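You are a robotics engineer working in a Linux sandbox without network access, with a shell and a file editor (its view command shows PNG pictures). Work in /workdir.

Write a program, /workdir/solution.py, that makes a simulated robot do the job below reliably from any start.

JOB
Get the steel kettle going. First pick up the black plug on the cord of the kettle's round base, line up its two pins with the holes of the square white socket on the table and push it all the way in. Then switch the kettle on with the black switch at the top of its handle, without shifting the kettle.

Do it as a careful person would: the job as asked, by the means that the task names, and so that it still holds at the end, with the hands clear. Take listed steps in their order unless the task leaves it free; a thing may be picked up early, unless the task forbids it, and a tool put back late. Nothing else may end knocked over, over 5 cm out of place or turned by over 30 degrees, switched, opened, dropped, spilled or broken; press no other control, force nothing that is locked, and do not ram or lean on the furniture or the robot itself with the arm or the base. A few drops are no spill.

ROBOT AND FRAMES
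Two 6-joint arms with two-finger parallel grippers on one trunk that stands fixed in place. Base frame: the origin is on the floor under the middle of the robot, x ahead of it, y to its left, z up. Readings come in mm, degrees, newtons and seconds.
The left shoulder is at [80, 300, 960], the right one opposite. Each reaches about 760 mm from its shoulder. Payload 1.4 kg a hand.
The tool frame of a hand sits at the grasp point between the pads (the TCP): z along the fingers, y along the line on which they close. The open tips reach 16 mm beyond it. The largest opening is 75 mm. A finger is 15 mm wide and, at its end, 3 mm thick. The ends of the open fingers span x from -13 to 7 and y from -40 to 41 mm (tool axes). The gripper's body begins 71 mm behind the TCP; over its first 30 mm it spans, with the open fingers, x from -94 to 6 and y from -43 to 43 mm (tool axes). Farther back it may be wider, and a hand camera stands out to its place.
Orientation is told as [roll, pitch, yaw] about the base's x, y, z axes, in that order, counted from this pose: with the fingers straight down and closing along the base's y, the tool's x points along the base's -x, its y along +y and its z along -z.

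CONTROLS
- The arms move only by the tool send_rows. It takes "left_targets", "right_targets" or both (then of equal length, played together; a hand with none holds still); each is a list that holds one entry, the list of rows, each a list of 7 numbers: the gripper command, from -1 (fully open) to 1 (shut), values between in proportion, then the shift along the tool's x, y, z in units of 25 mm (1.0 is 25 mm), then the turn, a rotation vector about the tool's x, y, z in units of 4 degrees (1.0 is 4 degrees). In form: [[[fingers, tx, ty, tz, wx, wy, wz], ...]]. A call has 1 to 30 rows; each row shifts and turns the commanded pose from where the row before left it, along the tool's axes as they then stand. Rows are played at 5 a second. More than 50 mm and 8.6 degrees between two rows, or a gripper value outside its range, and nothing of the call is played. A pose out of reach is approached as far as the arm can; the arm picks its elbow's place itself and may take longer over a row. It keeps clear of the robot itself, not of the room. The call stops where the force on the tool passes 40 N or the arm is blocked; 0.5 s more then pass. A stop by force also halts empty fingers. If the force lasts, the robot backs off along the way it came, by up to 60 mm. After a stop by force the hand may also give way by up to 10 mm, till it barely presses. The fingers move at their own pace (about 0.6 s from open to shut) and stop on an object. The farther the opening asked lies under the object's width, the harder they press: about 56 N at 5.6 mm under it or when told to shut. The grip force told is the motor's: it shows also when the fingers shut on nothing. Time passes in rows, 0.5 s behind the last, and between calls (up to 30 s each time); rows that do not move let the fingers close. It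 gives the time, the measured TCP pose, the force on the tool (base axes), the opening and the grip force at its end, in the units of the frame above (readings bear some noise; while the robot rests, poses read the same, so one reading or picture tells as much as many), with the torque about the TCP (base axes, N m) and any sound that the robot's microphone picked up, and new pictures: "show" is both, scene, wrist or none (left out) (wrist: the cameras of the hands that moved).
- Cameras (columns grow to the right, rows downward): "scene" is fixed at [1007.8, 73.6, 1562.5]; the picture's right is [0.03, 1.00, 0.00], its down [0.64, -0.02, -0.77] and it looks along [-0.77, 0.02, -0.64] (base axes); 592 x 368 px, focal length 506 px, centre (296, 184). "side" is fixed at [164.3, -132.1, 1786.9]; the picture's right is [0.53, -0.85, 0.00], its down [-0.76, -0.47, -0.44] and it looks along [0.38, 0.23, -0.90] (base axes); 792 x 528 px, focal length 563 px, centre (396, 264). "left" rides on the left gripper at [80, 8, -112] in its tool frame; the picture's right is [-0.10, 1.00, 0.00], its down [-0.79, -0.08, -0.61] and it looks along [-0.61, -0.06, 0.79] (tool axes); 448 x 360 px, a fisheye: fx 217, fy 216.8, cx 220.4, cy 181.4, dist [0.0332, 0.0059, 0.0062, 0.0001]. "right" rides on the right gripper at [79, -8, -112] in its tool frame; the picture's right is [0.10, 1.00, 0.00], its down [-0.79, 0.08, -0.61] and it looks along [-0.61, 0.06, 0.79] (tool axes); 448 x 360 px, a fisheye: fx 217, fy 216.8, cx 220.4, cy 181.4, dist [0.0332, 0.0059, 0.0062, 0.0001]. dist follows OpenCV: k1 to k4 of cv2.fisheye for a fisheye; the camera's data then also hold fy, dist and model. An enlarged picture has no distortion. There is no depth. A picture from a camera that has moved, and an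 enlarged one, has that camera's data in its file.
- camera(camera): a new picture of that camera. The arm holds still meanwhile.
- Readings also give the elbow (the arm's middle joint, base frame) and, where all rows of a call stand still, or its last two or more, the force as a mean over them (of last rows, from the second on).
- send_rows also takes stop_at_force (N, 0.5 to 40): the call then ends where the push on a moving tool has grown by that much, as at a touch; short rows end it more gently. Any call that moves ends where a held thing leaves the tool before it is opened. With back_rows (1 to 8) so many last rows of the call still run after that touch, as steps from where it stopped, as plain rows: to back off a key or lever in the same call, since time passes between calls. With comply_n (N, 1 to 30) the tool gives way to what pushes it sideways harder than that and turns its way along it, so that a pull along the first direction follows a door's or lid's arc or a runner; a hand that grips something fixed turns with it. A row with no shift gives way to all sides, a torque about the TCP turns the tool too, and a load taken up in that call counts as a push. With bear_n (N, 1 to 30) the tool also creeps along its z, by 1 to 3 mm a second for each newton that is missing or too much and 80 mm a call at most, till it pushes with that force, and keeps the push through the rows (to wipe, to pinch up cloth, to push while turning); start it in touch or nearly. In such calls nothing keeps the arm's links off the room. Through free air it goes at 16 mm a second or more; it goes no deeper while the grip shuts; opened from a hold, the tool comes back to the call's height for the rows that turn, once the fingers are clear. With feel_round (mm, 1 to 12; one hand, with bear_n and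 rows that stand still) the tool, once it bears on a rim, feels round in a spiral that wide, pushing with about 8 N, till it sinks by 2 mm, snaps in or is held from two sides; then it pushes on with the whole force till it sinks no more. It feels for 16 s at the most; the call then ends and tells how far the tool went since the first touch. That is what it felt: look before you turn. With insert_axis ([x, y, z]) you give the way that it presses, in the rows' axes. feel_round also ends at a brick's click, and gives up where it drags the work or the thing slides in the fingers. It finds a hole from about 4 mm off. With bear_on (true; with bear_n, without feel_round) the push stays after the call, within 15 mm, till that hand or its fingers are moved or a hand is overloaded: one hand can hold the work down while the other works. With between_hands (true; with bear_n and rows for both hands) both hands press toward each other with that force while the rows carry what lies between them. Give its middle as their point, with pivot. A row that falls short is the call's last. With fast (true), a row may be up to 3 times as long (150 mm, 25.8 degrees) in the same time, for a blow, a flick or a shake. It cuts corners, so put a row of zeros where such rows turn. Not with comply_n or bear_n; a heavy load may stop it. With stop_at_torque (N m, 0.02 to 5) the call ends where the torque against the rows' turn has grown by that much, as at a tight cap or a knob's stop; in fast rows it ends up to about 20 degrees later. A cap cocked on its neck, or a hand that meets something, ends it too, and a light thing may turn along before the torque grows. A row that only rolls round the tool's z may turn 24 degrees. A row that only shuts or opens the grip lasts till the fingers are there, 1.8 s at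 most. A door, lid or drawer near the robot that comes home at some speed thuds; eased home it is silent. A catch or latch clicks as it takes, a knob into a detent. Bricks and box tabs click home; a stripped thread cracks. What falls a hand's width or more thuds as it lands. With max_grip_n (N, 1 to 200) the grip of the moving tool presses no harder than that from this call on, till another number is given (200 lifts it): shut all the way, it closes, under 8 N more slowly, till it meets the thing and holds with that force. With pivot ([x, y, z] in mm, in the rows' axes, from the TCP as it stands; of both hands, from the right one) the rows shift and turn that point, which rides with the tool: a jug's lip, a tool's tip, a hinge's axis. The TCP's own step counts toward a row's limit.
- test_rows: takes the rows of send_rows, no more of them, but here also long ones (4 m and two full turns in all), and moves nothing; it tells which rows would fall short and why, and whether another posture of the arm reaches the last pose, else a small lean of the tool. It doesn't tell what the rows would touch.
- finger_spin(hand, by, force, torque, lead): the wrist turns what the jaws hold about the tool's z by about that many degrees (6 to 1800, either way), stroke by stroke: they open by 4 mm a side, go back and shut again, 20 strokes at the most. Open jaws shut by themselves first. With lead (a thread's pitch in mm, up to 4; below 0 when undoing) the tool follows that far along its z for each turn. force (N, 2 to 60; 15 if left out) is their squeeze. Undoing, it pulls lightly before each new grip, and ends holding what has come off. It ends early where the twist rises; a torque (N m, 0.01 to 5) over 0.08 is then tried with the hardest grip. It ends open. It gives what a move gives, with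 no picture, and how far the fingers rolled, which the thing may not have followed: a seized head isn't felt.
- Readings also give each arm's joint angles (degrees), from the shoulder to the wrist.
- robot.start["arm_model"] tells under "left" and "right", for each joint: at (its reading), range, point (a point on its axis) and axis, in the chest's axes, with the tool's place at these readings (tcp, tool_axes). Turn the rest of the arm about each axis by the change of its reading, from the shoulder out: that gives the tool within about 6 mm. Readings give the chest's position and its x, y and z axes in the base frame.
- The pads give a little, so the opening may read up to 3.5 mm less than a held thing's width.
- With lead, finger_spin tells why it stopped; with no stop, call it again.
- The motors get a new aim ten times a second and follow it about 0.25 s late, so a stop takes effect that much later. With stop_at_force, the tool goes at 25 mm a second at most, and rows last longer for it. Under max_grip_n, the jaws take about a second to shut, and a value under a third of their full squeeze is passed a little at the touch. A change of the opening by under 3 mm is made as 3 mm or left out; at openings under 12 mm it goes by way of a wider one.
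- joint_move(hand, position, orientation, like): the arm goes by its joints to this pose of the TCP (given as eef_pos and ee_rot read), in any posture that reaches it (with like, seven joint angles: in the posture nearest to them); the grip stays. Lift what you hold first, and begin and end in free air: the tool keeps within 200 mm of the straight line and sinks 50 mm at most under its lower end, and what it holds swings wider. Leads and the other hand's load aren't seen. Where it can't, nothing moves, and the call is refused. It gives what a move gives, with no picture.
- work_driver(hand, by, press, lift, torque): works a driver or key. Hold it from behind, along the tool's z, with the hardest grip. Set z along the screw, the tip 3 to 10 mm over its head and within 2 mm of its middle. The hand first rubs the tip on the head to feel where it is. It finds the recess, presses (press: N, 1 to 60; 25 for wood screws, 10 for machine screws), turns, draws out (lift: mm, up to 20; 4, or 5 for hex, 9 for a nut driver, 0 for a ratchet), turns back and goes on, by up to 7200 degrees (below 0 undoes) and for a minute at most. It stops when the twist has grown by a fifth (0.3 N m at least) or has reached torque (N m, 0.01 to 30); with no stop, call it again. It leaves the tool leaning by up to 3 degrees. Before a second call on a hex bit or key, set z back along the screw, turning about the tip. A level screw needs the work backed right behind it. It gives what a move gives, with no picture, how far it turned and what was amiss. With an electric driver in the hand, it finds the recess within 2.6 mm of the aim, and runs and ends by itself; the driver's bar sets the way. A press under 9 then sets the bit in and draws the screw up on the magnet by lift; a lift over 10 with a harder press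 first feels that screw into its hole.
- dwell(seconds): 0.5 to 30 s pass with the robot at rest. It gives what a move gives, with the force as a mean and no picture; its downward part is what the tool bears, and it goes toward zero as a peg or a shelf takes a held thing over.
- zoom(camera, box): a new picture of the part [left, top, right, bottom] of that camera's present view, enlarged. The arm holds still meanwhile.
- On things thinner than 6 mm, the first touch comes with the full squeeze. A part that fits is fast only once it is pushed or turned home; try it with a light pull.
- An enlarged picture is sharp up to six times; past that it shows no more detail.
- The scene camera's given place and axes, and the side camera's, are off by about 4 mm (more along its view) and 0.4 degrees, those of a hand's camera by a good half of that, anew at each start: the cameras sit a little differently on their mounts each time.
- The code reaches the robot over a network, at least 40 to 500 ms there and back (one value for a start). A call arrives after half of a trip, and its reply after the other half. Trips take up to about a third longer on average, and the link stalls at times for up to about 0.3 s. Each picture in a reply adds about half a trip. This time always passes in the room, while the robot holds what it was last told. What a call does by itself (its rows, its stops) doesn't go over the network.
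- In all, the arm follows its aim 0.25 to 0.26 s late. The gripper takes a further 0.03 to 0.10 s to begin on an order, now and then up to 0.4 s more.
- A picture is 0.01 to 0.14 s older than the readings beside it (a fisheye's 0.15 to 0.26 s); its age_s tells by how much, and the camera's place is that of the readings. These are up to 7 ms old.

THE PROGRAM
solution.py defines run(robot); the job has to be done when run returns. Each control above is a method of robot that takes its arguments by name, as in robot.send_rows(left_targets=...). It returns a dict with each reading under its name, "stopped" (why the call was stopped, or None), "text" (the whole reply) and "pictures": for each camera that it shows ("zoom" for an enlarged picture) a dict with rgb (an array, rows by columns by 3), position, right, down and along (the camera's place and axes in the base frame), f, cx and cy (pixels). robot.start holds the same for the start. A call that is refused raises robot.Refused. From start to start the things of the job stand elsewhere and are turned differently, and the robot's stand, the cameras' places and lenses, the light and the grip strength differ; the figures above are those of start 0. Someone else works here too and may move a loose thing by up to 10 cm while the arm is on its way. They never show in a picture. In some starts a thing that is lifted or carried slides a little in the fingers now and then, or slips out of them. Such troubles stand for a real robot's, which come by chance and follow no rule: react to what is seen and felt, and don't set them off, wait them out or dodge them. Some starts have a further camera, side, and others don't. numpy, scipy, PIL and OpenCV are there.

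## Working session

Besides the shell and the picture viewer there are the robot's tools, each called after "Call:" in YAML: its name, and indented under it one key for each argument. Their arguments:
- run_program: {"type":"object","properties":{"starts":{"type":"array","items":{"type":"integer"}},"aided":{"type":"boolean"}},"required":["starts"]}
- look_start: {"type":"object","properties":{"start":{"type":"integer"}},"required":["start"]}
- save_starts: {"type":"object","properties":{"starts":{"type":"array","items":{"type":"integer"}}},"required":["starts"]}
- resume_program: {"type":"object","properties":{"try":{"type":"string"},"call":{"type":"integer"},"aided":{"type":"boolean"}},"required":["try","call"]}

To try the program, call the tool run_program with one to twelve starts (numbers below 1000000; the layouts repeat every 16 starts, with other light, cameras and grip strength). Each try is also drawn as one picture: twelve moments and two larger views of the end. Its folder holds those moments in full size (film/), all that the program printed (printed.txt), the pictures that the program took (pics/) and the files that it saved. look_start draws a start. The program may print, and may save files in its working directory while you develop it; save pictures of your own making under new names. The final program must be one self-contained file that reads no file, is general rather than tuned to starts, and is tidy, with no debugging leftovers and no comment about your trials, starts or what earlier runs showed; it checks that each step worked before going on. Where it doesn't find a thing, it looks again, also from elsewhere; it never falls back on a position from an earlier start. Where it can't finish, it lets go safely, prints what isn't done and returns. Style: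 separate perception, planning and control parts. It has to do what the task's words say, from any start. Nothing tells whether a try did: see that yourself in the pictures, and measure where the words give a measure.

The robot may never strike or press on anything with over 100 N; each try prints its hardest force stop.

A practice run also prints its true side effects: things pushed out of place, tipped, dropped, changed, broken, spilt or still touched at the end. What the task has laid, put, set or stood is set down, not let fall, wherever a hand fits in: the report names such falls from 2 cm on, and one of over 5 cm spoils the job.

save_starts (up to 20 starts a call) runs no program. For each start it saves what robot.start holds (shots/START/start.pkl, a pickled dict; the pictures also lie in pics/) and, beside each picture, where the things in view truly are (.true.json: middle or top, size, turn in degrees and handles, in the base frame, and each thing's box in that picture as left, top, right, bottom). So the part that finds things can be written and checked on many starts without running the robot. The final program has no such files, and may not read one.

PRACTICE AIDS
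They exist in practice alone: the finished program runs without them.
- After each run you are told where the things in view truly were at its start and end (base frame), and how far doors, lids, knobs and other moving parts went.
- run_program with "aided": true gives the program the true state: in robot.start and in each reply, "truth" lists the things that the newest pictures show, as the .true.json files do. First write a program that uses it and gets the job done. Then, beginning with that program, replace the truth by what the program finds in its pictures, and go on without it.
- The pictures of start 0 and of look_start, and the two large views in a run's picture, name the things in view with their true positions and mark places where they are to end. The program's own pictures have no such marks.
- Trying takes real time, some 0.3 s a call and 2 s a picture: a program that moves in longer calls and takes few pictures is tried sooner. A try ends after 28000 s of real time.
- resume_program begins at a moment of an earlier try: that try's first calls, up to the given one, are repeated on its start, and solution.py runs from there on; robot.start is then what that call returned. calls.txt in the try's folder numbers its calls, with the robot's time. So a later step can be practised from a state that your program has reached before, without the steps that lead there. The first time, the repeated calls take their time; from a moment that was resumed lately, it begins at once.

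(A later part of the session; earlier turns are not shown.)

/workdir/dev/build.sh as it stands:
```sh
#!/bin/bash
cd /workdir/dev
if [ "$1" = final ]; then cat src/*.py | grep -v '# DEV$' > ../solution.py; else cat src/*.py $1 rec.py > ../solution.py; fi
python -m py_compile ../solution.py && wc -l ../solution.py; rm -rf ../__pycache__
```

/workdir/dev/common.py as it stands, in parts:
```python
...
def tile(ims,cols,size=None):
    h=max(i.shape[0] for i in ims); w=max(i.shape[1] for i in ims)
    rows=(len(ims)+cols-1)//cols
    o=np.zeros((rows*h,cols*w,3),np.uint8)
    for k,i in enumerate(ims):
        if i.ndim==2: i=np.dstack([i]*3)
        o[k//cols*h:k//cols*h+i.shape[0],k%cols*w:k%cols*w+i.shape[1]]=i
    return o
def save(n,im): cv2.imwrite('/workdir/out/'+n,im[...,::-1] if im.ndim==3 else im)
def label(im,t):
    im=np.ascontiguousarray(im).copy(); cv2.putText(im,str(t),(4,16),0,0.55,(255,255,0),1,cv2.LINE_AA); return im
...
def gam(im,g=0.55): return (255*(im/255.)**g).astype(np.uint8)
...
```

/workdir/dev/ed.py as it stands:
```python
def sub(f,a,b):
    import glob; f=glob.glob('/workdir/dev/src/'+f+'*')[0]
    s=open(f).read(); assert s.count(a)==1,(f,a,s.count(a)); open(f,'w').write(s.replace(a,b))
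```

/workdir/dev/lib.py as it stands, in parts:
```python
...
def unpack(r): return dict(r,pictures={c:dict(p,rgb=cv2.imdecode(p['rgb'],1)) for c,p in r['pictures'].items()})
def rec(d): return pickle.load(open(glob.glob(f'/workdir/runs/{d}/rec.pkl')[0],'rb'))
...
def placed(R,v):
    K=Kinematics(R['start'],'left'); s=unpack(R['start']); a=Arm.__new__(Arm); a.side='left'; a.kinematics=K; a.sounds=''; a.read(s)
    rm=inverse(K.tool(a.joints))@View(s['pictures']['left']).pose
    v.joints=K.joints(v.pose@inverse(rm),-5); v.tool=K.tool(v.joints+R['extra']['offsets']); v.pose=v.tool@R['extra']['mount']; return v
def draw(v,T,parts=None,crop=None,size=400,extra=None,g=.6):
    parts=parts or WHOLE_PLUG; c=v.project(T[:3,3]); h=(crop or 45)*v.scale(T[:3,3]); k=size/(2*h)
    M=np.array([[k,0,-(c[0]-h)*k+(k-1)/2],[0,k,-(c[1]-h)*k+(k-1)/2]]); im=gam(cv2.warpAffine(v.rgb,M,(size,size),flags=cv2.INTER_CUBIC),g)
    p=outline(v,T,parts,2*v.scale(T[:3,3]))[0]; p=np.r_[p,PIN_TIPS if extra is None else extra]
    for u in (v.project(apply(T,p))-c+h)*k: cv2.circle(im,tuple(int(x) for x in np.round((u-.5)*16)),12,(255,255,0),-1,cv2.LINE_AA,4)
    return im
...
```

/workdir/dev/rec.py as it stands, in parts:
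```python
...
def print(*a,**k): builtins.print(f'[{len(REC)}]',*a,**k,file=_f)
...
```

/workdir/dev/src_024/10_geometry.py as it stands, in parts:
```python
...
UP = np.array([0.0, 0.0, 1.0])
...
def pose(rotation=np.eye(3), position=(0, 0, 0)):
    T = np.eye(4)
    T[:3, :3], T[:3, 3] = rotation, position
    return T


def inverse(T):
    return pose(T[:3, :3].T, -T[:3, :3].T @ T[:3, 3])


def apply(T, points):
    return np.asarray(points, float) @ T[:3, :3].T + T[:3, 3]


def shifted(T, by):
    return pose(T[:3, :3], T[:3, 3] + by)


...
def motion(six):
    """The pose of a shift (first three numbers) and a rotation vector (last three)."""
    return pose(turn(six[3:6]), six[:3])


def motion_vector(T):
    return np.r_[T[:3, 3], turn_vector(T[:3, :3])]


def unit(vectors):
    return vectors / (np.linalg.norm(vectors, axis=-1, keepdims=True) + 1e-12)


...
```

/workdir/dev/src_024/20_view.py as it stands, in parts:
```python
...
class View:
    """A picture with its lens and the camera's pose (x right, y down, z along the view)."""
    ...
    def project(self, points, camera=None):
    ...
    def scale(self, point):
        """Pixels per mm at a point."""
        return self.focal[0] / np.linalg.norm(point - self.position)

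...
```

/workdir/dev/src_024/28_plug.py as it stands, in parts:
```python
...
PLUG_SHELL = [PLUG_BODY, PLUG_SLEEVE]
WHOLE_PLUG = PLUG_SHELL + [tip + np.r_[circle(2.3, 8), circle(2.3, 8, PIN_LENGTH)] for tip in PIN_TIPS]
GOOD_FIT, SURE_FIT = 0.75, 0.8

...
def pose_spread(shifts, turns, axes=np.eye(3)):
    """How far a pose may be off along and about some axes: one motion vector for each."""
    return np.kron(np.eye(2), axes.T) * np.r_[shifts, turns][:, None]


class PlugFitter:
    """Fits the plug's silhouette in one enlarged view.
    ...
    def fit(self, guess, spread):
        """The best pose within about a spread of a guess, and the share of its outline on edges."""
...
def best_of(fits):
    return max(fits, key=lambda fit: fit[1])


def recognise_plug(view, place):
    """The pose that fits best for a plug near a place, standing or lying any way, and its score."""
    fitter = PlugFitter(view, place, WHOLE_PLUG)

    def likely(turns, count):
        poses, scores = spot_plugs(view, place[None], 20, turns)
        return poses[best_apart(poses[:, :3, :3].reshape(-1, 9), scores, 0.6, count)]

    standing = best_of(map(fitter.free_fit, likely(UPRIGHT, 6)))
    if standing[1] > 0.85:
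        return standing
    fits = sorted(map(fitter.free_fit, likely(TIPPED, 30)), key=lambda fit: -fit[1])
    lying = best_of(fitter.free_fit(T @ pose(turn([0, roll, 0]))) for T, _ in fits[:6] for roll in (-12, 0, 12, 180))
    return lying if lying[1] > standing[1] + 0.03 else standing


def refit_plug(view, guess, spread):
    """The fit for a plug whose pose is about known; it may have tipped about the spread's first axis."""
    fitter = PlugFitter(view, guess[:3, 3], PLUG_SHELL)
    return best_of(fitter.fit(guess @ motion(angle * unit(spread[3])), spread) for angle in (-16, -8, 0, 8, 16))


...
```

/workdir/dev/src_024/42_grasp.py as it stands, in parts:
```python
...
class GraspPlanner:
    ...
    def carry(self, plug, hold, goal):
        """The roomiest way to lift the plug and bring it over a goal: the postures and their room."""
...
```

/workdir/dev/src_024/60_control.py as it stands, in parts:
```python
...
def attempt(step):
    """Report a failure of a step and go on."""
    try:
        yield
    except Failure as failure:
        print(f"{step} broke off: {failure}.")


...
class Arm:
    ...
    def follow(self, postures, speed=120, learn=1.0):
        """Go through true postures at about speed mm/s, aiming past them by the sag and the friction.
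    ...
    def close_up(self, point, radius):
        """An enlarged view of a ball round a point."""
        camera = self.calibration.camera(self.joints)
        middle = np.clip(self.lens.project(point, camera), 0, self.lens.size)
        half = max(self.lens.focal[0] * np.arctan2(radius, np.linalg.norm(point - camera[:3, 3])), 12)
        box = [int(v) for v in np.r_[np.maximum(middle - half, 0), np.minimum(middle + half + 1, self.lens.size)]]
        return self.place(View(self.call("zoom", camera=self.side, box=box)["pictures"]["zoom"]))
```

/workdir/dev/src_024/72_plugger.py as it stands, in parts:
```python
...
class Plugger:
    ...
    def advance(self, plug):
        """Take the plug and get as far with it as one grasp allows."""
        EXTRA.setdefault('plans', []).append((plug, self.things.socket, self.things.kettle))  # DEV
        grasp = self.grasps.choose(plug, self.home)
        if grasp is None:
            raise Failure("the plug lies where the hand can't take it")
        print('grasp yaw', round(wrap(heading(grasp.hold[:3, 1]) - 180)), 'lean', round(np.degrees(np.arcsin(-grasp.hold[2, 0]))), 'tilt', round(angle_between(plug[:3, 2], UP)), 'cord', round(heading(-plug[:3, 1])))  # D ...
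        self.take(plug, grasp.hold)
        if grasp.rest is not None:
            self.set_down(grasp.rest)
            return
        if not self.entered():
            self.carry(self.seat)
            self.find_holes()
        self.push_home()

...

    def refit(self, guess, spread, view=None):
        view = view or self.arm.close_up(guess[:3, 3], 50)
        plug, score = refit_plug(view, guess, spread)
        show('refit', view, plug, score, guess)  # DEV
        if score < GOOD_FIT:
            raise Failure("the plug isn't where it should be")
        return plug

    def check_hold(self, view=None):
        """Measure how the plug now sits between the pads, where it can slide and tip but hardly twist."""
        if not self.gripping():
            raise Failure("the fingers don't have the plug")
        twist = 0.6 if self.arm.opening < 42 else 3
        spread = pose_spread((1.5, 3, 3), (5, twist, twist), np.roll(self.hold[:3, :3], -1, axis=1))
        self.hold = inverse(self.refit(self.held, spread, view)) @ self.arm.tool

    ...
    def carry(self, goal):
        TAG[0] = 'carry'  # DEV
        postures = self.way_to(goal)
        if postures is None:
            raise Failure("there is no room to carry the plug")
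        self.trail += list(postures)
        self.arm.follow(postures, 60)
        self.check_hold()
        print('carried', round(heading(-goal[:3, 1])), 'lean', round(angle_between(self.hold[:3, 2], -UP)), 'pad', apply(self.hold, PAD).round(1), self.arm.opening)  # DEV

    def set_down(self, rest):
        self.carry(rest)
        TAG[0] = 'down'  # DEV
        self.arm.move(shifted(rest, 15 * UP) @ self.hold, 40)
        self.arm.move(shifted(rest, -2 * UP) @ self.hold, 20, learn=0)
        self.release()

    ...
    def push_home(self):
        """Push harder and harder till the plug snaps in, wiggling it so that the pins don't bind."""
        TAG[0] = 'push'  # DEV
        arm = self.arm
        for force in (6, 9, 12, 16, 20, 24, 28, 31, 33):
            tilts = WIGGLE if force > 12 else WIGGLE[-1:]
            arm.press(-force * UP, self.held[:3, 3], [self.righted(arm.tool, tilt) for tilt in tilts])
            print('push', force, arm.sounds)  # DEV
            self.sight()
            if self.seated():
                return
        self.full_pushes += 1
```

Call:
run_program:
  starts: [270,286,302,318,334,350]
  aided: true

```text
start 270: the program ran to its end; ended at 256 s after 164 calls; force stops 0; side effects: none; picture: runs/025_start270/film.png
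truly, at the start (base frame, mm): kettle base plug middle [394.0, 184.0, 741.0], turned 70.0 degrees; socket middle [502.0, -7.0, 746.0], turned -135.0 degrees; kettle switch middle [543.0, 305.0, 922.0], turned to -0.0 degrees (shut 0.0, open 12.0); teaspoon middle [288.0, 320.0, 727.0], turned -129.0 degrees; kettle lid middle [476.0, 374.0, 923.0], turned to -0.0 degrees (shut 0.0, open 85.0); sponge middle [237.0, 194.0, 736.0]; steel kettle middle [489.0, 359.0, 831.0], turned -45.0 degrees; kettle base middle [474.0, 375.0, 733.0], turned -135.0 degrees; kettle base cord middle [464.0, 192.0, 733.0]; small purple bottle cap middle [534.0, 541.0, 786.0], turned -135.0 degrees; small purple bottle middle [534.0, 541.0, 755.0], turned -135.0 degrees; sugar box lid middle [633.0, 117.0, 786.0], turned -127.0 degrees; small blue stapler arm middle [668.0, 308.0, 741.0], turned to -0.0 degrees (shut 0.0, open 13.0); small blue stapler middle [668.0, 308.0, 730.0], turned -100.0 degrees; sugar box middle [633.0, 117.0, 754.0], turned -127.0 degrees
truly, at the end (base frame, mm): kettle base plug middle [502.0, -7.0, 760.0], turned -135.0 degrees; socket middle [502.0, -7.0, 746.0], turned -135.0 degrees; kettle switch middle [542.0, 306.0, 917.0], turned to 12.0 degrees (shut 0.0, open 12.0); sponge middle [237.0, 194.0, 736.0]; kettle lid middle [476.0, 374.0, 923.0], turned to -0.0 degrees (shut 0.0, open 85.0); kettle base cord middle [475.0, 153.0, 750.0]; teaspoon middle [288.0, 320.0, 727.0], turned -129.0 degrees; steel kettle middle [489.0, 359.0, 831.0], turned -45.0 degrees; sugar box lid middle [633.0, 117.0, 786.0], turned -127.0 degrees; kettle base middle [474.0, 375.0, 733.0], turned -135.0 degrees; sugar box middle [633.0, 117.0, 754.0], turned -127.0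 degrees
truly, parts that move: kettle switch turns from 0 (shut) to 12 (open) degrees: -0 at the start, -0 to 12 on the way, 12 at the end; kettle lid turns from 0 (shut) to 85 (open) degrees: -0 at the start, -0 to -0 on the way, -0 at the end; small blue stapler arm turns from 0 (shut) to 13 (open) degrees: -0 at the start, -0 to -0 on the way, -0 at the end

start 286: the program ran to its end; ended at 324 s after 162 calls; force stops 0; side effects: none; picture: runs/025_start286/film.png
truly, at the start (base frame, mm): kettle base plug middle [394.0, 184.0, 741.0], turned 70.0 degrees; socket middle [502.0, -7.0, 746.0], turned -135.0 degrees; kettle switch middle [543.0, 305.0, 922.0], turned to -0.0 degrees (shut 0.0, open 12.0); teaspoon middle [288.0, 320.0, 727.0], turned -129.0 degrees; kettle lid middle [476.0, 374.0, 923.0], turned to -0.0 degrees (shut 0.0, open 85.0); sponge middle [237.0, 194.0, 736.0]; steel kettle middle [489.0, 359.0, 831.0], turned -45.0 degrees; kettle base middle [474.0, 375.0, 733.0], turned -135.0 degrees; kettle base cord middle [464.0, 192.0, 733.0]; small purple bottle cap middle [534.0, 541.0, 786.0], turned -135.0 degrees; small purple bottle middle [534.0, 541.0, 755.0], turned -135.0 degrees; sugar box lid middle [633.0, 117.0, 786.0], turned -127.0 degrees; small blue stapler arm middle [668.0, 308.0, 741.0], turned to -0.0 degrees (shut 0.0, open 13.0); small blue stapler middle [668.0, 308.0, 730.0], turned -100.0 degrees; sugar box middle [633.0, 117.0, 754.0], turned -127.0 degrees
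truly, at the end (base frame, mm): kettle base plug middle [502.0, -7.0, 760.0], turned -135.0 degrees; socket middle [502.0, -7.0, 746.0], turned -135.0 degrees; kettle switch middle [542.0, 306.0, 917.0], turned to 12.0 degrees (shut 0.0, open 12.0); sponge middle [237.0, 194.0, 736.0]; kettle lid middle [476.0, 374.0, 923.0], turned to -0.0 degrees (shut 0.0, open 85.0); kettle base cord middle [473.0, 152.0, 755.0]; teaspoon middle [288.0, 320.0, 727.0], turned -129.0 degrees; steel kettle middle [489.0, 359.0, 831.0], turned -45.0 degrees; sugar box lid middle [633.0, 117.0, 786.0], turned -127.0 degrees; kettle base middle [474.0, 375.0, 733.0], turned -135.0 degrees; sugar box middle [633.0, 117.0, 754.0], turned -127.0 degrees
truly, parts that move: kettle switch turns from 0 (shut) to 12 (open) degrees: -0 at the start, -0 to 12 on the way, 12 at the end; kettle lid turns from 0 (shut) to 85 (open) degrees: -0 at the start, -0 to -0 on the way, -0 at the end; small blue stapler arm turns from 0 (shut) to 13 (open) degrees: -0 at the start, -0 to -0 on the way, -0 at the end

start 302: the program ran to its end; ended at 267 s after 169 calls; force stops 0; side effects: none; picture: runs/025_start302/film.png
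truly, at the start (base frame, mm): kettle base plug middle [394.0, 184.0, 741.0], turned 70.0 degrees; socket middle [502.0, -7.0, 746.0], turned -135.0 degrees; kettle switch middle [543.0, 305.0, 922.0], turned to -0.0 degrees (shut 0.0, open 12.0); teaspoon middle [288.0, 320.0, 727.0], turned -129.0 degrees; kettle lid middle [476.0, 374.0, 923.0], turned to -0.0 degrees (shut 0.0, open 85.0); sponge middle [237.0, 194.0, 736.0]; steel kettle middle [489.0, 359.0, 831.0], turned -45.0 degrees; kettle base middle [474.0, 375.0, 733.0], turned -135.0 degrees; kettle base cord middle [464.0, 192.0, 733.0]; small purple bottle cap middle [534.0, 541.0, 786.0], turned -135.0 degrees; small purple bottle middle [534.0, 541.0, 755.0], turned -135.0 degrees; sugar box lid middle [633.0, 117.0, 786.0], turned -127.0 degrees; small blue stapler arm middle [668.0, 308.0, 741.0], turned to -0.0 degrees (shut 0.0, open 13.0); small blue stapler middle [668.0, 308.0, 730.0], turned -100.0 degrees; sugar box middle [633.0, 117.0, 754.0], turned -127.0 degrees
truly, at the end (base frame, mm): kettle base plug middle [502.0, -7.0, 760.0], turned -135.0 degrees; socket middle [502.0, -7.0, 746.0], turned -135.0 degrees; kettle switch middle [542.0, 306.0, 917.0], turned to 12.0 degrees (shut 0.0, open 12.0); sponge middle [237.0, 194.0, 736.0]; kettle lid middle [476.0, 374.0, 923.0], turned to -0.0 degrees (shut 0.0, open 85.0); kettle base cord middle [476.0, 153.0, 744.0]; teaspoon middle [288.0, 320.0, 727.0], turned -129.0 degrees; steel kettle middle [489.0, 359.0, 831.0], turned -45.0 degrees; sugar box lid middle [633.0, 117.0, 786.0], turned -127.0 degrees; kettle base middle [474.0, 375.0, 733.0], turned -135.0 degrees; sugar box middle [633.0, 117.0, 754.0], turned -127.0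 degrees
truly, parts that move: kettle switch turns from 0 (shut) to 12 (open) degrees: -0 at the start, -0 to 12 on the way, 12 at the end; kettle lid turns from 0 (shut) to 85 (open) degrees: -0 at the start, -0 to -0 on the way, -0 at the end; small blue stapler arm turns from 0 (shut) to 13 (open) degrees: -0 at the start, -0 to -0 on the way, -0 at the end

start 318: the program ran to its end; ended at 380 s after 209 calls; force stops 0; side effects: none; picture: runs/025_start318/film.png
truly, at the start (base frame, mm): kettle base plug middle [394.0, 184.0, 741.0], turned 70.0 degrees; socket middle [502.0, -7.0, 746.0], turned -135.0 degrees; kettle switch middle [543.0, 305.0, 922.0], turned to -0.0 degrees (shut 0.0, open 12.0); teaspoon middle [288.0, 320.0, 727.0], turned -129.0 degrees; kettle lid middle [476.0, 374.0, 923.0], turned to -0.0 degrees (shut 0.0, open 85.0); sponge middle [237.0, 194.0, 736.0]; steel kettle middle [489.0, 359.0, 831.0], turned -45.0 degrees; kettle base middle [474.0, 375.0, 733.0], turned -135.0 degrees; kettle base cord middle [464.0, 192.0, 733.0]; small purple bottle cap middle [534.0, 541.0, 786.0], turned -135.0 degrees; small purple bottle middle [534.0, 541.0, 755.0], turned -135.0 degrees; sugar box lid middle [633.0, 117.0, 786.0], turned -127.0 degrees; small blue stapler arm middle [668.0, 308.0, 741.0], turned to -0.0 degrees (shut 0.0, open 13.0); small blue stapler middle [668.0, 308.0, 730.0], turned -100.0 degrees; sugar box middle [633.0, 117.0, 754.0], turned -127.0 degrees
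truly, at the end (base frame, mm): kettle base plug middle [502.0, -7.0, 760.0], turned -135.0 degrees; socket middle [502.0, -7.0, 746.0], turned -135.0 degrees; kettle switch middle [542.0, 306.0, 917.0], turned to 12.0 degrees (shut 0.0, open 12.0); sponge middle [237.0, 194.0, 736.0]; kettle lid middle [476.0, 374.0, 923.0], turned to -0.0 degrees (shut 0.0, open 85.0); kettle base cord middle [474.0, 152.0, 755.0]; teaspoon middle [288.0, 320.0, 727.0], turned -129.0 degrees; steel kettle middle [489.0, 359.0, 831.0], turned -45.0 degrees; sugar box lid middle [633.0, 117.0, 786.0], turned -127.0 degrees; kettle base middle [474.0, 375.0, 733.0], turned -135.0 degrees; sugar box middle [633.0, 117.0, 754.0], turned -127.0 degrees
truly, parts that move: kettle switch turns from 0 (shut) to 12 (open) degrees: -0 at the start, -0 to 12 on the way, 12 at the end; kettle lid turns from 0 (shut) to 85 (open) degrees: -0 at the start, -0 to -0 on the way, -0 at the end; small blue stapler arm turns from 0 (shut) to 13 (open) degrees: -0 at the start, -0 to -0 on the way, -0 at the end

start 334: the program ran to its end; ended at 292 s after 193 calls; force stops 0; side effects: none; picture: runs/025_start334/film.png
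truly, at the start (base frame, mm): kettle base plug middle [394.0, 184.0, 741.0], turned 70.0 degrees; socket middle [502.0, -7.0, 746.0], turned -135.0 degrees; kettle switch middle [543.0, 305.0, 922.0], turned to -0.0 degrees (shut 0.0, open 12.0); teaspoon middle [288.0, 320.0, 727.0], turned -129.0 degrees; kettle lid middle [476.0, 374.0, 923.0], turned to -0.0 degrees (shut 0.0, open 85.0); sponge middle [237.0, 194.0, 736.0]; steel kettle middle [489.0, 359.0, 831.0], turned -45.0 degrees; kettle base middle [474.0, 375.0, 733.0], turned -135.0 degrees; kettle base cord middle [464.0, 192.0, 733.0]; small purple bottle cap middle [534.0, 541.0, 786.0], turned -135.0 degrees; small purple bottle middle [534.0, 541.0, 755.0], turned -135.0 degrees; sugar box lid middle [633.0, 117.0, 786.0], turned -127.0 degrees; small blue stapler arm middle [668.0, 308.0, 741.0], turned to -0.0 degrees (shut 0.0, open 13.0); small blue stapler middle [668.0, 308.0, 730.0], turned -100.0 degrees; sugar box middle [633.0, 117.0, 754.0], turned -127.0 degrees
truly, at the end (base frame, mm): kettle base plug middle [502.0, -7.0, 760.0], turned -135.0 degrees; socket middle [502.0, -7.0, 746.0], turned -135.0 degrees; kettle switch middle [542.0, 306.0, 917.0], turned to 12.0 degrees (shut 0.0, open 12.0); sponge middle [237.0, 194.0, 736.0]; kettle lid middle [476.0, 374.0, 923.0], turned to -0.0 degrees (shut 0.0, open 85.0); kettle base cord middle [473.0, 152.0, 755.0]; teaspoon middle [288.0, 320.0, 727.0], turned -129.0 degrees; steel kettle middle [489.0, 359.0, 831.0], turned -45.0 degrees; sugar box lid middle [633.0, 117.0, 786.0], turned -127.0 degrees; kettle base middle [474.0, 375.0, 733.0], turned -135.0 degrees; sugar box middle [633.0, 117.0, 754.0], turned -127.0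 degrees
truly, parts that move: kettle switch turns from 0 (shut) to 12 (open) degrees: -0 at the start, -0 to 12 on the way, 12 at the end; kettle lid turns from 0 (shut) to 85 (open) degrees: -0 at the start, -0 to -0 on the way, -0 at the end; small blue stapler arm turns from 0 (shut) to 13 (open) degrees: -0 at the start, -0 to -0 on the way, -0 at the end

start 350: the program ran to its end; ended at 406 s after 251 calls; force stops 0; side effects: none; picture: runs/025_start350/film.png
truly, at the start (base frame, mm): kettle base plug middle [394.0, 184.0, 741.0], turned 70.0 degrees; socket middle [502.0, -7.0, 746.0], turned -135.0 degrees; kettle switch middle [543.0, 305.0, 922.0], turned to -0.0 degrees (shut 0.0, open 12.0); teaspoon middle [288.0, 320.0, 727.0], turned -129.0 degrees; kettle lid middle [476.0, 374.0, 923.0], turned to -0.0 degrees (shut 0.0, open 85.0); sponge middle [237.0, 194.0, 736.0]; steel kettle middle [489.0, 359.0, 831.0], turned -45.0 degrees; kettle base middle [474.0, 375.0, 733.0], turned -135.0 degrees; kettle base cord middle [464.0, 192.0, 733.0]; small purple bottle cap middle [534.0, 541.0, 786.0], turned -135.0 degrees; small purple bottle middle [534.0, 541.0, 755.0], turned -135.0 degrees; sugar box lid middle [633.0, 117.0, 786.0], turned -127.0 degrees; small blue stapler arm middle [668.0, 308.0, 741.0], turned to -0.0 degrees (shut 0.0, open 13.0); small blue stapler middle [668.0, 308.0, 730.0], turned -100.0 degrees; sugar box middle [633.0, 117.0, 754.0], turned -127.0 degrees
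truly, at the end (base frame, mm): kettle base plug middle [502.0, -7.0, 760.0], turned -135.0 degrees; socket middle [502.0, -7.0, 746.0], turned -135.0 degrees; kettle switch middle [542.0, 306.0, 917.0], turned to 12.0 degrees (shut 0.0, open 12.0); sponge middle [237.0, 194.0, 736.0]; kettle lid middle [476.0, 374.0, 923.0], turned to -0.0 degrees (shut 0.0, open 85.0); kettle base cord middle [473.0, 152.0, 755.0]; teaspoon middle [288.0, 320.0, 727.0], turned -129.0 degrees; steel kettle middle [489.0, 359.0, 831.0], turned -45.0 degrees; sugar box lid middle [633.0, 117.0, 786.0], turned -127.0 degrees; kettle base middle [474.0, 375.0, 733.0], turned -135.0 degrees; sugar box middle [633.0, 117.0, 754.0], turned -127.0 degrees
truly, parts that move: kettle switch turns from 0 (shut) to 12 (open) degrees: -0 at the start, -0 to 12 on the way, 12 at the end; kettle lid turns from 0 (shut) to 85 (open) degrees: -0 at the start, -0 to -0 on the way, -0 at the end; small blue stapler arm turns from 0 (shut) to 13 (open) degrees: -0 at the start, -0 to -0 on the way, -0 at the end
```

```bash
cd /workdir/dev && python sm.py '025_*'
```

```text
025_start270 | cal 7 | cal 10 | cand T v0.93 v0.88 | [44]G -180 lean 24 tilt 0 cord -21 | held 35.2 | carried 8 | cand T v0.91 v0.93 | [81]G 48 lean 27 tilt 1 cord 13 | held 52.8 | carried 135 | pecks 3 | push 20 snap sight [0.4 -0. -19.1] [-0.6 -0.4 0.2] | inspect 0.81 [-0.1 0.1 0.3] | land [0.6 -0.5 -0.4] | press 7 | [162]DONE | cpu 19.379908785
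025_start286 | cal 5 | cal 8 | cand T v0.91 v0.9 | [40]G -180 lean 24 tilt 1 cord -20 | held 35.2 | carried 8 | cand T v0.91 v0.92 | [74]G 48 lean 27 tilt 2 cord 14 | held 53.1 | carried 135 | pecks 1 | push 33  sight [0.1 0.5 -14.7] [0.6 0.7 -0.3] | inspect 0.89 [-0. 0.5 -1. ] | land [0.4 0.2 1.3] | press 9 | [160]DONE | cpu 26.33448143
025_start302 | cal 7 | cal 10 | cand T v0.94 v0.92 | [44]G -180 lean 24 tilt 0 cord -20 | held 35.4 | carried 8 | cand T v0.93 v0.91 | [81]G 48 lean 27 tilt 1 cord 11 | held 52.8 | carried 135 | pecks 2 | push 20 snap sight [0.5 0.1 -19. ] [0.2 -0.2 0.1] | inspect 0.85 [-0.1 -0.2 0.9] | land [0. -0. -2.1] | press 9 | [167]DONE | cpu 24.364314694
025_start318 | cal 6 | cal 9 | cand T v0.93 v0.91 | [42]G -180 lean 24 tilt 0 cord -20 | held 35.4 | carried 8 | cand T v0.91 v0.92 | [76]G 48 lean 27 tilt 1 cord 12 | held 53.1 | carried 135 | pecks 2 | push 33  sight [0.7 0. -12.8] [-0.4 -0.2 0.5] | inspect 0.94 [0.2 0.3 3.8] | [130]G 0 lean 27 tilt 2 cord 135 | held 35.4 | push 33  sight [0.1 1.2 -16.3] [-0.1 0.3 -0.1] | inspect 0.94 [-0. -0. 0.4] | land [0.7 0. -0.1] | press 7 | [207]DONE | cpu 23.082061933
025_start334 | cal 4 | cal 7 | cand T v0.94 v0.9 | [38]G -180 lean 24 tilt 3 cord -20 | held 35.3 | [52]X stopped in row 7 (left hand): the held thing left the tool; the commanded pose is now the measured one. | cand T v0.93 v0.92 | [73]G -180 lean 24 tilt 2 cord -20 | held 35.3 | [88]X the plug isn't where it should be. | [90]Setting the plug down broke off: the plug isn't where it should be. | cand T v0.88 v0.91 | [111]G 48 lean 27 tilt 1 cord 14 | held 52.8 | carried 135 | pecks 3 | push 20 snap sight [0.1 0.5 -19. ] [0.2 -0.1 -0. ] | inspect 0.86 [0. -0.1 0.8] | land [0.4 -0.4 4.3] | press 5 | [191]DONE | cpu 29.28646681
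025_start350 | cal 4 | cal 7 | cand T v0.93 v0.91 | [38]G -180 lean 24 tilt 0 cord -20 | held 35.4 | [53]X stopped in row 6 (left hand): the held thing left the tool; the commanded pose is now the measured one. | cand T v0.94 v0.92 | [74]G -180 lean 24 tilt 1 cord -20 | held 35.4 | carried 8 | cand T v0.92 v0.93 | [110]G 48 lean 27 tilt 2 cord 12 | held 53.0 | [123]X stopped in row 9 (left hand): the held thing left the tool; the commanded pose is now the measured one. | cand T v0.93 v0.9 | [144]G -180 lean 24 tilt 1 cord -15 | held 35.4 | carried 8 | cand T v0.93 v0.93 | [180]G 48 lean 27 tilt 2 cord 13 | held 52.9 | carried 135 | pecks 1 | push 24 snap sight [0.1 0.9 -19. ] [0.7 -0.3 0.1] | inspect 0.92 [-0. 0.4 -0.1] | land [1.1 0.9 3.2] | press 2 | [249]DONE | cpu 46.840442747000004
```

```bash
cd /workdir/dev && grep -E '^\[(8[3-9]|9[0-9]|10[0-3])\]' ../runs/025_start334/log.txt | cut -c1-190; python - <<'E'
from lib import *
ims=[]
R=rec('025_start334')
for i,tag,T,sc,cam in R['extra']['fits']:
    if 82<=i<=90:
        v=View(unpack(R['calls'][i]['r'])['pictures']['zoom']); v.pose=cam
        ims.append(label(draw(v,cam@T,size=320),f'334 {i} {tag} {sc:.2f}'))
ims=ims[-3:]
ims.append(cv2.resize(gam(v.rgb,.6),(320,320)))
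for d in ('025_start270','025_start302','025_start286','025_start318'):
    R=rec(d); F=[f for f in R['extra']['fits'] if f[1]=='push']
    for i,tag,T,sc,cam in (F[3],F[-1]):
        v=View(unpack(R['calls'][i]['r'])['pictures']['zoom']); v.pose=cam
        c=v.project(apply(cam@T,(0,-25,-5))); h=int(42*v.scale((cam@T)[:3,3]))
        ims.append(label(cv2.resize(gam(cv2.getRectSubPix(v.rgb,(2*h,2*h),tuple(map(float,c))),.7),(320,320),interpolation=cv2.INTER_CUBIC),f'{d[9:]} {i}'))
save('a.png',tile(ims,4))
E
```

```text
[84]    refit 0.98 [389.9  182.03 747.13] [-0.16  0.07 70.19] [ 0.1  0.3  0.2  0.1  0.2 -0.1] {'centre': [384.0, 185.0, 741.0], 'yaw': 71.0, 'tilt': 1}
[86]    refit 0.92 [388.95 182.73 748.01] [ 0.57  0.02 70.06] [ 0.3  1.1  0.9  0.7 -0.1 -0.1] {'centre': [384.0, 185.0, 742.0], 'yaw': 71.0, 'tilt': 1}
[86] held 35.3 [ 0.2  1.7  1.3 -0.1 -1.   0.3]
[88]    refit 0.63 [430.43 133.26 802.85] [ 7.23  0.04 96.89] [-0.6 -4.6 -7.1  6.5  0.3 -0.9] {'centre': [419.0, 135.0, 785.0], 'yaw': 98.0, 'tilt': 1}
[88] Plugging in broke off: the plug isn't where it should be.
[90]    refit 0.6 [435.29 131.53 801.97] [ 6.74  0.62 98.49] [-0.2 -6.4 -8.6  7.   0.5  0.4] {'centre': [423.0, 133.0, 785.0], 'yaw': 98.0, 'tilt': 2}
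[90] Setting the plug down broke off: the plug isn't where it should be.
[101]    tile [414.09 157.27 749.91] T
[103]    plug 0.88 [413.72 129.12 746.22] [ -1.32  -0.51 103.34]  {'centre': [408.0, 132.0, 741.0], 'yaw': 104.0, 'tilt': 1}
```

View /workdir/out/a.png

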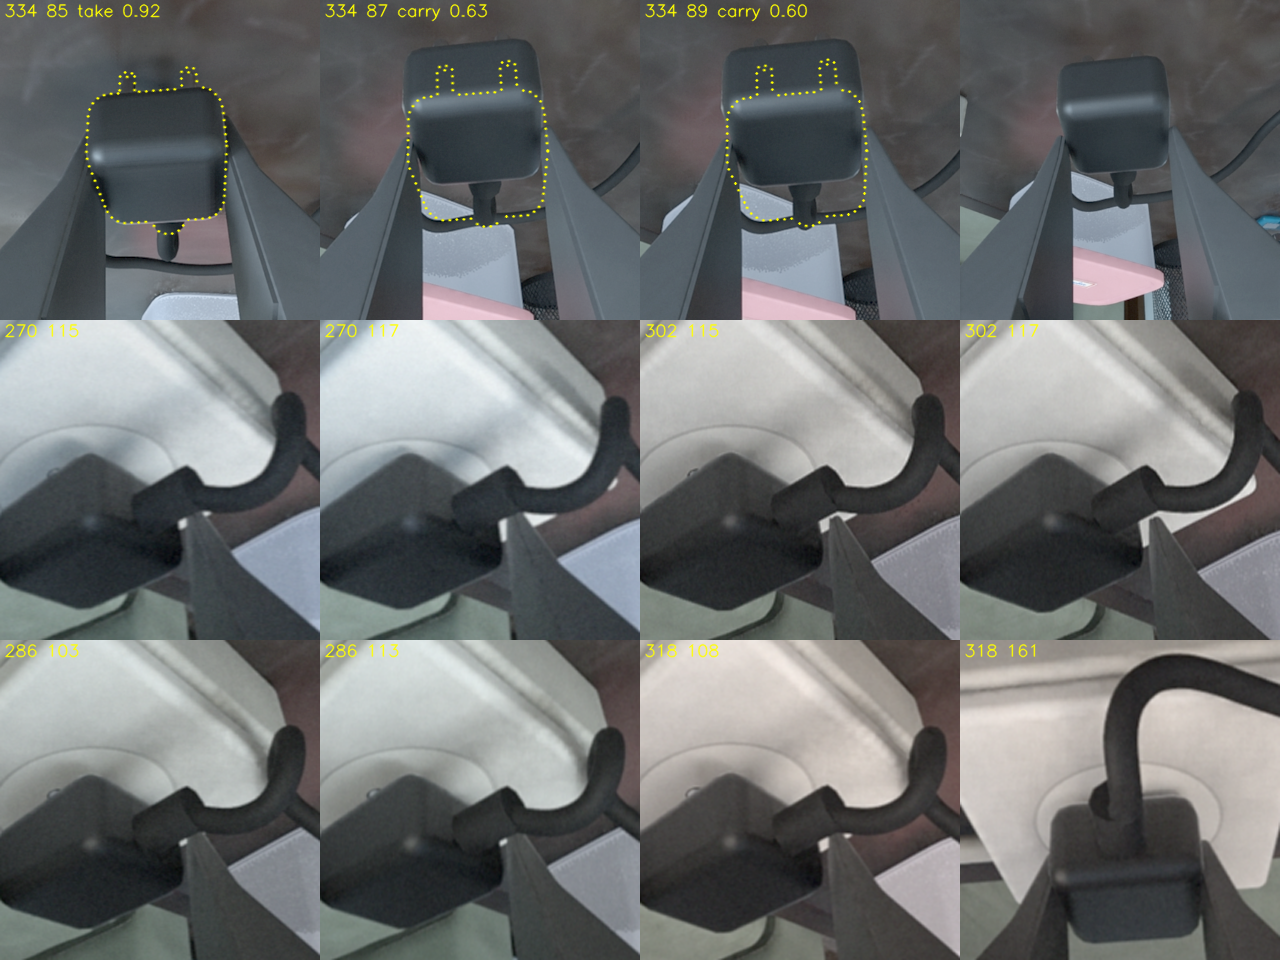

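```bash
cd /workdir/dev && python - <<'E'
from ed import *
sub('28','GOOD_FIT, SURE_FIT = 0.75, 0.8','GOOD_FIT, SURE_FIT, CLEAR_FIT = 0.75, 0.8, 0.85  # shares of the outline that lie on edges')
sub('28','if standing[1] > 0.85:','if standing[1] > CLEAR_FIT:')
sub('28','''def refit_plug(view, guess, spread):
    """The fit for a plug whose pose is about known; it may have tipped about the spread's first axis."""
    fitter = PlugFitter(view, guess[:3, 3], PLUG_SHELL)
    return best_of(fitter.fit(guess @ motion(angle * unit(spread[3])), spread) for angle in (-16, -8, 0, 8, 16))
''','''def refit_plug(view, guesses, spread):
    """The fit for a plug near one of some poses, the likeliest first. It may have tipped about the spread's x."""
    fitter, fits = PlugFitter(view, guesses[0][:3, 3], PLUG_SHELL), []
    for guess in guesses:
        fits += [fitter.fit(guess @ motion(angle * unit(spread[3])), spread) for angle in (-16, -8, 0, 8, 16)]
        if best_of(fits)[1] > CLEAR_FIT:
            break
    return best_of(fits)
''')
sub('72','''    def refit(self, guess, spread, view=None):
        view = view or self.arm.close_up(guess[:3, 3], 50)
        plug, score = refit_plug(view, guess, spread)
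''','''    def refit(self, guess, spread, view=None, slides=(0,)):
        """Measure the plug near a guess, from which it may have slid down by about one of the slides."""
        view = view or self.arm.close_up(guess[:3, 3], 50)
        plug, score = refit_plug(view, [shifted(guess, -slide * UP) for slide in slides], spread)
''')
sub('72','inverse(self.refit(self.held, spread, view)) @','inverse(self.refit(self.held, spread, view, (0, 5, 10, 15))) @')
sub('72','''        self.arm.follow(postures, 60)
        self.check_hold()
''','''        self.arm.follow(postures, 60)
''')
sub('72','''            self.carry(self.seat)
''','''            self.carry(self.seat)
            self.check_hold()
''')
sub('72','''        self.carry(rest)
        TAG''','''        self.carry(rest)
        with attempt("Measuring the held plug"):
            self.check_hold()
        TAG''')
sub('72','''        """Push harder and harder till the plug snaps in, wiggling it so that the pins don't bind."""''','''        """Push harder and harder till the plug snaps in, wiggling and easing off so that the pins don't bind."""''')
sub('72','(6, 9, 12, 16, 20, 24, 28, 31, 33)','(6, 9, 12, 16, 20, 24, 0, 24, 28, 0, 28, 33, 0)')
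E
python - <<'E'
import os; os.chdir('/workdir/dev')
from lib import *
R=rec('025_start334'); F={f[0]:f for f in R['extra']['fits']}
for i in (87,89):
    v=placed(R,View(unpack(R['calls'][i]['r'])['pictures']['zoom'])); guess=v.pose@F[85][2]; hold=inverse(guess)@v.tool
    spread=pose_spread((1.5,3,3),(5,.6,.6),np.roll(hold[:3,:3],-1,axis=1))
    T,s=refit_plug(v,[shifted(guess,-d*UP) for d in (0,5,10,15)],spread); print(s,motion_vector(inverse(guess)@T))
import re
for d in sorted(glob.glob('/workdir/runs/0[12]*/log.txt')):
    held=False
    for l in open(d):
        if '] held' in l: held=True
        if 'broke off' in l or 'inspect' in l or ' tile' in l: held=False
        m=re.search(r'refit (\S+) \[.*?\] \[.*?\] \[(.*?)\]',l)
        if m and held:
            x=np.array(m[2].split(),float)
            if (np.linalg.norm(x[:3])>4 or np.linalg.norm(x[3:])>8) and d>'/workdir/runs/014': print(d[14:26],l[:6],m[1],x)
E
```

```text
0.9327648818696744 [ -0.56   0.74 -17.94  -0.45   0.19   0.44]
0.9156458177697124 [ -0.56   0.89 -17.91   0.14   0.79   0.07]
015_start161 [78]   0.95 [ 0.2  0.2 -9.5 -7.1 -0.6 -0.2]
015_start169 [70]   0.91 [-0.1  1.9 -1.1 11.2 -0.7  0.1]
016_start190 [114]  0.46 [  1.8   1.9  -0.4 -16.1  -3.5   2.5]
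019_start213 [196]  0.97 [ 0.1  1.1 -1.2  8.4 -0.3  0.1]
023_start241 [52]   0.97 [ 0.2  0.2 -6.7 -0.2 -0.8  0.1]
024_start249 [127]  0.91 [ 0.2  1.7 -3.9  9.3 -0.7  0.5]
024_start250 [49]   0.92 [ 0.   0.8 -5.  -0.4 -0.3 -0.1]
025_start334 [88]   0.63 [-0.6 -4.6 -7.1  6.5  0.3 -0.9]
```

```bash
cd /workdir/dev && python - <<'E'
from ed import *
sub('72','(0, 5, 10, 15)','(0, 6, 12, 18)')
E
./build.sh
```

```text
1784 ../solution.py
```

Call:
run_program:
  starts: [286,318,366,382,261]
  aided: true

```text
start 286: the program ran to its end; ended at 317 s after 167 calls; force stops 0; side effects: none; picture: runs/026_start286/film.png
truly, at the start (base frame, mm): kettle base plug middle [394.0, 184.0, 741.0], turned 70.0 degrees; socket middle [502.0, -7.0, 746.0], turned -135.0 degrees; kettle switch middle [543.0, 305.0, 922.0], turned to -0.0 degrees (shut 0.0, open 12.0); teaspoon middle [288.0, 320.0, 727.0], turned -129.0 degrees; kettle lid middle [476.0, 374.0, 923.0], turned to -0.0 degrees (shut 0.0, open 85.0); sponge middle [237.0, 194.0, 736.0]; steel kettle middle [489.0, 359.0, 831.0], turned -45.0 degrees; kettle base middle [474.0, 375.0, 733.0], turned -135.0 degrees; kettle base cord middle [464.0, 192.0, 733.0]; small purple bottle cap middle [534.0, 541.0, 786.0], turned -135.0 degrees; small purple bottle middle [534.0, 541.0, 755.0], turned -135.0 degrees; sugar box lid middle [633.0, 117.0, 786.0], turned -127.0 degrees; small blue stapler arm middle [668.0, 308.0, 741.0], turned to -0.0 degrees (shut 0.0, open 13.0); small blue stapler middle [668.0, 308.0, 730.0], turned -100.0 degrees; sugar box middle [633.0, 117.0, 754.0], turned -127.0 degrees
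truly, at the end (base frame, mm): kettle base plug middle [502.0, -7.0, 760.0], turned -135.0 degrees; socket middle [502.0, -7.0, 746.0], turned -135.0 degrees; kettle switch middle [542.0, 306.0, 917.0], turned to 12.0 degrees (shut 0.0, open 12.0); sponge middle [237.0, 194.0, 736.0]; kettle lid middle [476.0, 374.0, 923.0], turned to -0.0 degrees (shut 0.0, open 85.0); kettle base cord middle [473.0, 152.0, 755.0]; teaspoon middle [288.0, 320.0, 727.0], turned -129.0 degrees; steel kettle middle [489.0, 359.0, 831.0], turned -45.0 degrees; sugar box lid middle [633.0, 117.0, 786.0], turned -127.0 degrees; kettle base middle [474.0, 375.0, 733.0], turned -135.0 degrees; sugar box middle [633.0, 117.0, 754.0], turned -127.0 degrees
truly, parts that move: kettle switch turns from 0 (shut) to 12 (open) degrees: -0 at the start, -0 to 12 on the way, 12 at the end; kettle lid turns from 0 (shut) to 85 (open) degrees: -0 at the start, -0 to -0 on the way, -0 at the end; small blue stapler arm turns from 0 (shut) to 13 (open) degrees: -0 at the start, -0 to -0 on the way, -0 at the end

start 318: the program ran to its end; ended at 320 s after 182 calls; force stops 0; side effects: none; picture: runs/026_start318/film.png
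truly, at the start (base frame, mm): kettle base plug middle [394.0, 184.0, 741.0], turned 70.0 degrees; socket middle [502.0, -7.0, 746.0], turned -135.0 degrees; kettle switch middle [543.0, 305.0, 922.0], turned to -0.0 degrees (shut 0.0, open 12.0); teaspoon middle [288.0, 320.0, 727.0], turned -129.0 degrees; kettle lid middle [476.0, 374.0, 923.0], turned to -0.0 degrees (shut 0.0, open 85.0); sponge middle [237.0, 194.0, 736.0]; steel kettle middle [489.0, 359.0, 831.0], turned -45.0 degrees; kettle base middle [474.0, 375.0, 733.0], turned -135.0 degrees; kettle base cord middle [464.0, 192.0, 733.0]; small purple bottle cap middle [534.0, 541.0, 786.0], turned -135.0 degrees; small purple bottle middle [534.0, 541.0, 755.0], turned -135.0 degrees; sugar box lid middle [633.0, 117.0, 786.0], turned -127.0 degrees; small blue stapler arm middle [668.0, 308.0, 741.0], turned to -0.0 degrees (shut 0.0, open 13.0); small blue stapler middle [668.0, 308.0, 730.0], turned -100.0 degrees; sugar box middle [633.0, 117.0, 754.0], turned -127.0 degrees
truly, at the end (base frame, mm): kettle base plug middle [502.0, -7.0, 760.0], turned -135.0 degrees; socket middle [502.0, -7.0, 746.0], turned -135.0 degrees; kettle switch middle [542.0, 306.0, 917.0], turned to 12.0 degrees (shut 0.0, open 12.0); sponge middle [237.0, 194.0, 736.0]; kettle lid middle [476.0, 374.0, 923.0], turned to -0.0 degrees (shut 0.0, open 85.0); kettle base cord middle [473.0, 152.0, 755.0]; teaspoon middle [288.0, 320.0, 727.0], turned -129.0 degrees; steel kettle middle [489.0, 359.0, 831.0], turned -45.0 degrees; sugar box lid middle [633.0, 117.0, 786.0], turned -127.0 degrees; kettle base middle [474.0, 375.0, 733.0], turned -135.0 degrees; sugar box middle [633.0, 117.0, 754.0], turned -127.0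 degrees
truly, parts that move: kettle switch turns from 0 (shut) to 12 (open) degrees: -0 at the start, -0 to 12 on the way, 12 at the end; kettle lid turns from 0 (shut) to 85 (open) degrees: -0 at the start, -0 to -0 on the way, -0 at the end; small blue stapler arm turns from 0 (shut) to 13 (open) degrees: -0 at the start, -0 to -0 on the way, -0 at the end

start 366: the program ran to its end; ended at 257 s after 167 calls; force stops 0; side effects: none; picture: runs/026_start366/film.png
truly, at the start (base frame, mm): kettle base plug middle [394.0, 184.0, 741.0], turned 70.0 degrees; socket middle [502.0, -7.0, 746.0], turned -135.0 degrees; kettle switch middle [543.0, 305.0, 922.0], turned to -0.0 degrees (shut 0.0, open 12.0); teaspoon middle [288.0, 320.0, 727.0], turned -129.0 degrees; kettle lid middle [476.0, 374.0, 923.0], turned to -0.0 degrees (shut 0.0, open 85.0); sponge middle [237.0, 194.0, 736.0]; steel kettle middle [489.0, 359.0, 831.0], turned -45.0 degrees; kettle base middle [474.0, 375.0, 733.0], turned -135.0 degrees; kettle base cord middle [464.0, 192.0, 733.0]; small purple bottle cap middle [534.0, 541.0, 786.0], turned -135.0 degrees; small purple bottle middle [534.0, 541.0, 755.0], turned -135.0 degrees; sugar box lid middle [633.0, 117.0, 786.0], turned -127.0 degrees; small blue stapler arm middle [668.0, 308.0, 741.0], turned to -0.0 degrees (shut 0.0, open 13.0); small blue stapler middle [668.0, 308.0, 730.0], turned -100.0 degrees; sugar box middle [633.0, 117.0, 754.0], turned -127.0 degrees
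truly, at the end (base frame, mm): kettle base plug middle [502.0, -7.0, 760.0], turned -135.0 degrees; socket middle [502.0, -7.0, 746.0], turned -135.0 degrees; kettle switch middle [542.0, 306.0, 917.0], turned to 12.0 degrees (shut 0.0, open 12.0); sponge middle [237.0, 194.0, 736.0]; kettle lid middle [476.0, 374.0, 923.0], turned to -0.0 degrees (shut 0.0, open 85.0); kettle base cord middle [473.0, 152.0, 755.0]; teaspoon middle [288.0, 320.0, 727.0], turned -129.0 degrees; steel kettle middle [489.0, 359.0, 831.0], turned -45.0 degrees; sugar box lid middle [633.0, 117.0, 786.0], turned -127.0 degrees; kettle base middle [474.0, 375.0, 733.0], turned -135.0 degrees; sugar box middle [633.0, 117.0, 754.0], turned -127.0 degrees
truly, parts that move: kettle switch turns from 0 (shut) to 12 (open) degrees: -0 at the start, -0 to 12 on the way, 12 at the end; kettle lid turns from 0 (shut) to 85 (open) degrees: -0 at the start, -0 to -0 on the way, -0 at the end; small blue stapler arm turns from 0 (shut) to 13 (open) degrees: -0 at the start, -0 to -0 on the way, -0 at the end

start 382: the program ran to its end; ended at 272 s after 166 calls; force stops 0; side effects: none; picture: runs/026_start382/film.png
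truly, at the start (base frame, mm): kettle base plug middle [394.0, 184.0, 741.0], turned 70.0 degrees; socket middle [502.0, -7.0, 746.0], turned -135.0 degrees; kettle switch middle [543.0, 305.0, 922.0], turned to -0.0 degrees (shut 0.0, open 12.0); teaspoon middle [288.0, 320.0, 727.0], turned -129.0 degrees; kettle lid middle [476.0, 374.0, 923.0], turned to -0.0 degrees (shut 0.0, open 85.0); sponge middle [237.0, 194.0, 736.0]; steel kettle middle [489.0, 359.0, 831.0], turned -45.0 degrees; kettle base middle [474.0, 375.0, 733.0], turned -135.0 degrees; kettle base cord middle [464.0, 192.0, 733.0]; small purple bottle cap middle [534.0, 541.0, 786.0], turned -135.0 degrees; small purple bottle middle [534.0, 541.0, 755.0], turned -135.0 degrees; sugar box lid middle [633.0, 117.0, 786.0], turned -127.0 degrees; small blue stapler arm middle [668.0, 308.0, 741.0], turned to -0.0 degrees (shut 0.0, open 13.0); small blue stapler middle [668.0, 308.0, 730.0], turned -100.0 degrees; sugar box middle [633.0, 117.0, 754.0], turned -127.0 degrees
truly, at the end (base frame, mm): kettle base plug middle [502.0, -7.0, 760.0], turned -135.0 degrees; socket middle [502.0, -7.0, 746.0], turned -135.0 degrees; kettle switch middle [542.0, 306.0, 917.0], turned to 12.0 degrees (shut 0.0, open 12.0); sponge middle [237.0, 194.0, 736.0]; kettle lid middle [476.0, 374.0, 923.0], turned to -0.0 degrees (shut 0.0, open 85.0); kettle base cord middle [473.0, 152.0, 755.0]; teaspoon middle [288.0, 320.0, 727.0], turned -129.0 degrees; steel kettle middle [489.0, 359.0, 831.0], turned -45.0 degrees; sugar box lid middle [633.0, 117.0, 786.0], turned -127.0 degrees; kettle base middle [474.0, 375.0, 733.0], turned -135.0 degrees; sugar box middle [633.0, 117.0, 754.0], turned -127.0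 degrees
truly, parts that move: kettle switch turns from 0 (shut) to 12 (open) degrees: -0 at the start, -0 to 12 on the way, 12 at the end; kettle lid turns from 0 (shut) to 85 (open) degrees: -0 at the start, -0 to -0 on the way, -0 at the end; small blue stapler arm turns from 0 (shut) to 13 (open) degrees: -0 at the start, -0 to -0 on the way, -0 at the end

start 261: the program ran to its end; ended at 330 s after 203 calls; force stops 0; side effects: none; picture: runs/026_start261/film.png
truly, at the start (base frame, mm): kettle base plug middle [391.0, 183.0, 741.0], turned 101.0 degrees; socket middle [537.0, -42.0, 746.0], turned -135.0 degrees; kettle switch middle [578.0, 270.0, 922.0], turned to -0.0 degrees (shut 0.0, open 12.0); teaspoon middle [324.0, 284.0, 727.0], turned -129.0 degrees; sponge middle [272.0, 159.0, 736.0]; kettle lid middle [511.0, 338.0, 923.0], turned to -0.0 degrees (shut 0.0, open 85.0); steel kettle middle [524.0, 324.0, 831.0], turned -45.0 degrees; kettle base middle [509.0, 339.0, 733.0], turned -135.0 degrees; kettle base cord middle [483.0, 181.0, 734.0]; small purple bottle cap middle [569.0, 506.0, 786.0], turned -135.0 degrees; small purple bottle middle [569.0, 506.0, 755.0], turned -135.0 degrees; small blue stapler arm middle [704.0, 273.0, 741.0], turned to -0.0 degrees (shut 0.0, open 13.0); small blue stapler middle [704.0, 272.0, 730.0], turned -100.0 degrees; sugar box lid middle [668.0, 81.0, 786.0], turned -127.0 degrees; sugar box middle [668.0, 81.0, 754.0], turned -127.0 degrees
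truly, at the end (base frame, mm): kettle base plug middle [537.0, -43.0, 760.0], turned -135.0 degrees; socket middle [537.0, -42.0, 746.0], turned -135.0 degrees; kettle switch middle [578.0, 271.0, 917.0], turned to 12.0 degrees (shut 0.0, open 12.0); sponge middle [272.0, 159.0, 736.0]; kettle lid middle [511.0, 338.0, 923.0], turned to -0.0 degrees (shut 0.0, open 85.0); teaspoon middle [324.0, 284.0, 727.0], turned -129.0 degrees; kettle base cord middle [511.0, 116.0, 740.0]; steel kettle middle [524.0, 324.0, 831.0], turned -45.0 degrees; kettle base middle [509.0, 339.0, 733.0], turned -135.0 degrees
truly, parts that move: kettle switch turns from 0 (shut) to 12 (open) degrees: -0 at the start, -0 to 12 on the way, 12 at the end; kettle lid turns from 0 (shut) to 85 (open) degrees: -0 at the start, -0 to -0 on the way, -0 at the end; small blue stapler arm turns from 0 (shut) to 13 (open) degrees: -0 at the start, -0 to -0 on the way, -0 at the end
```

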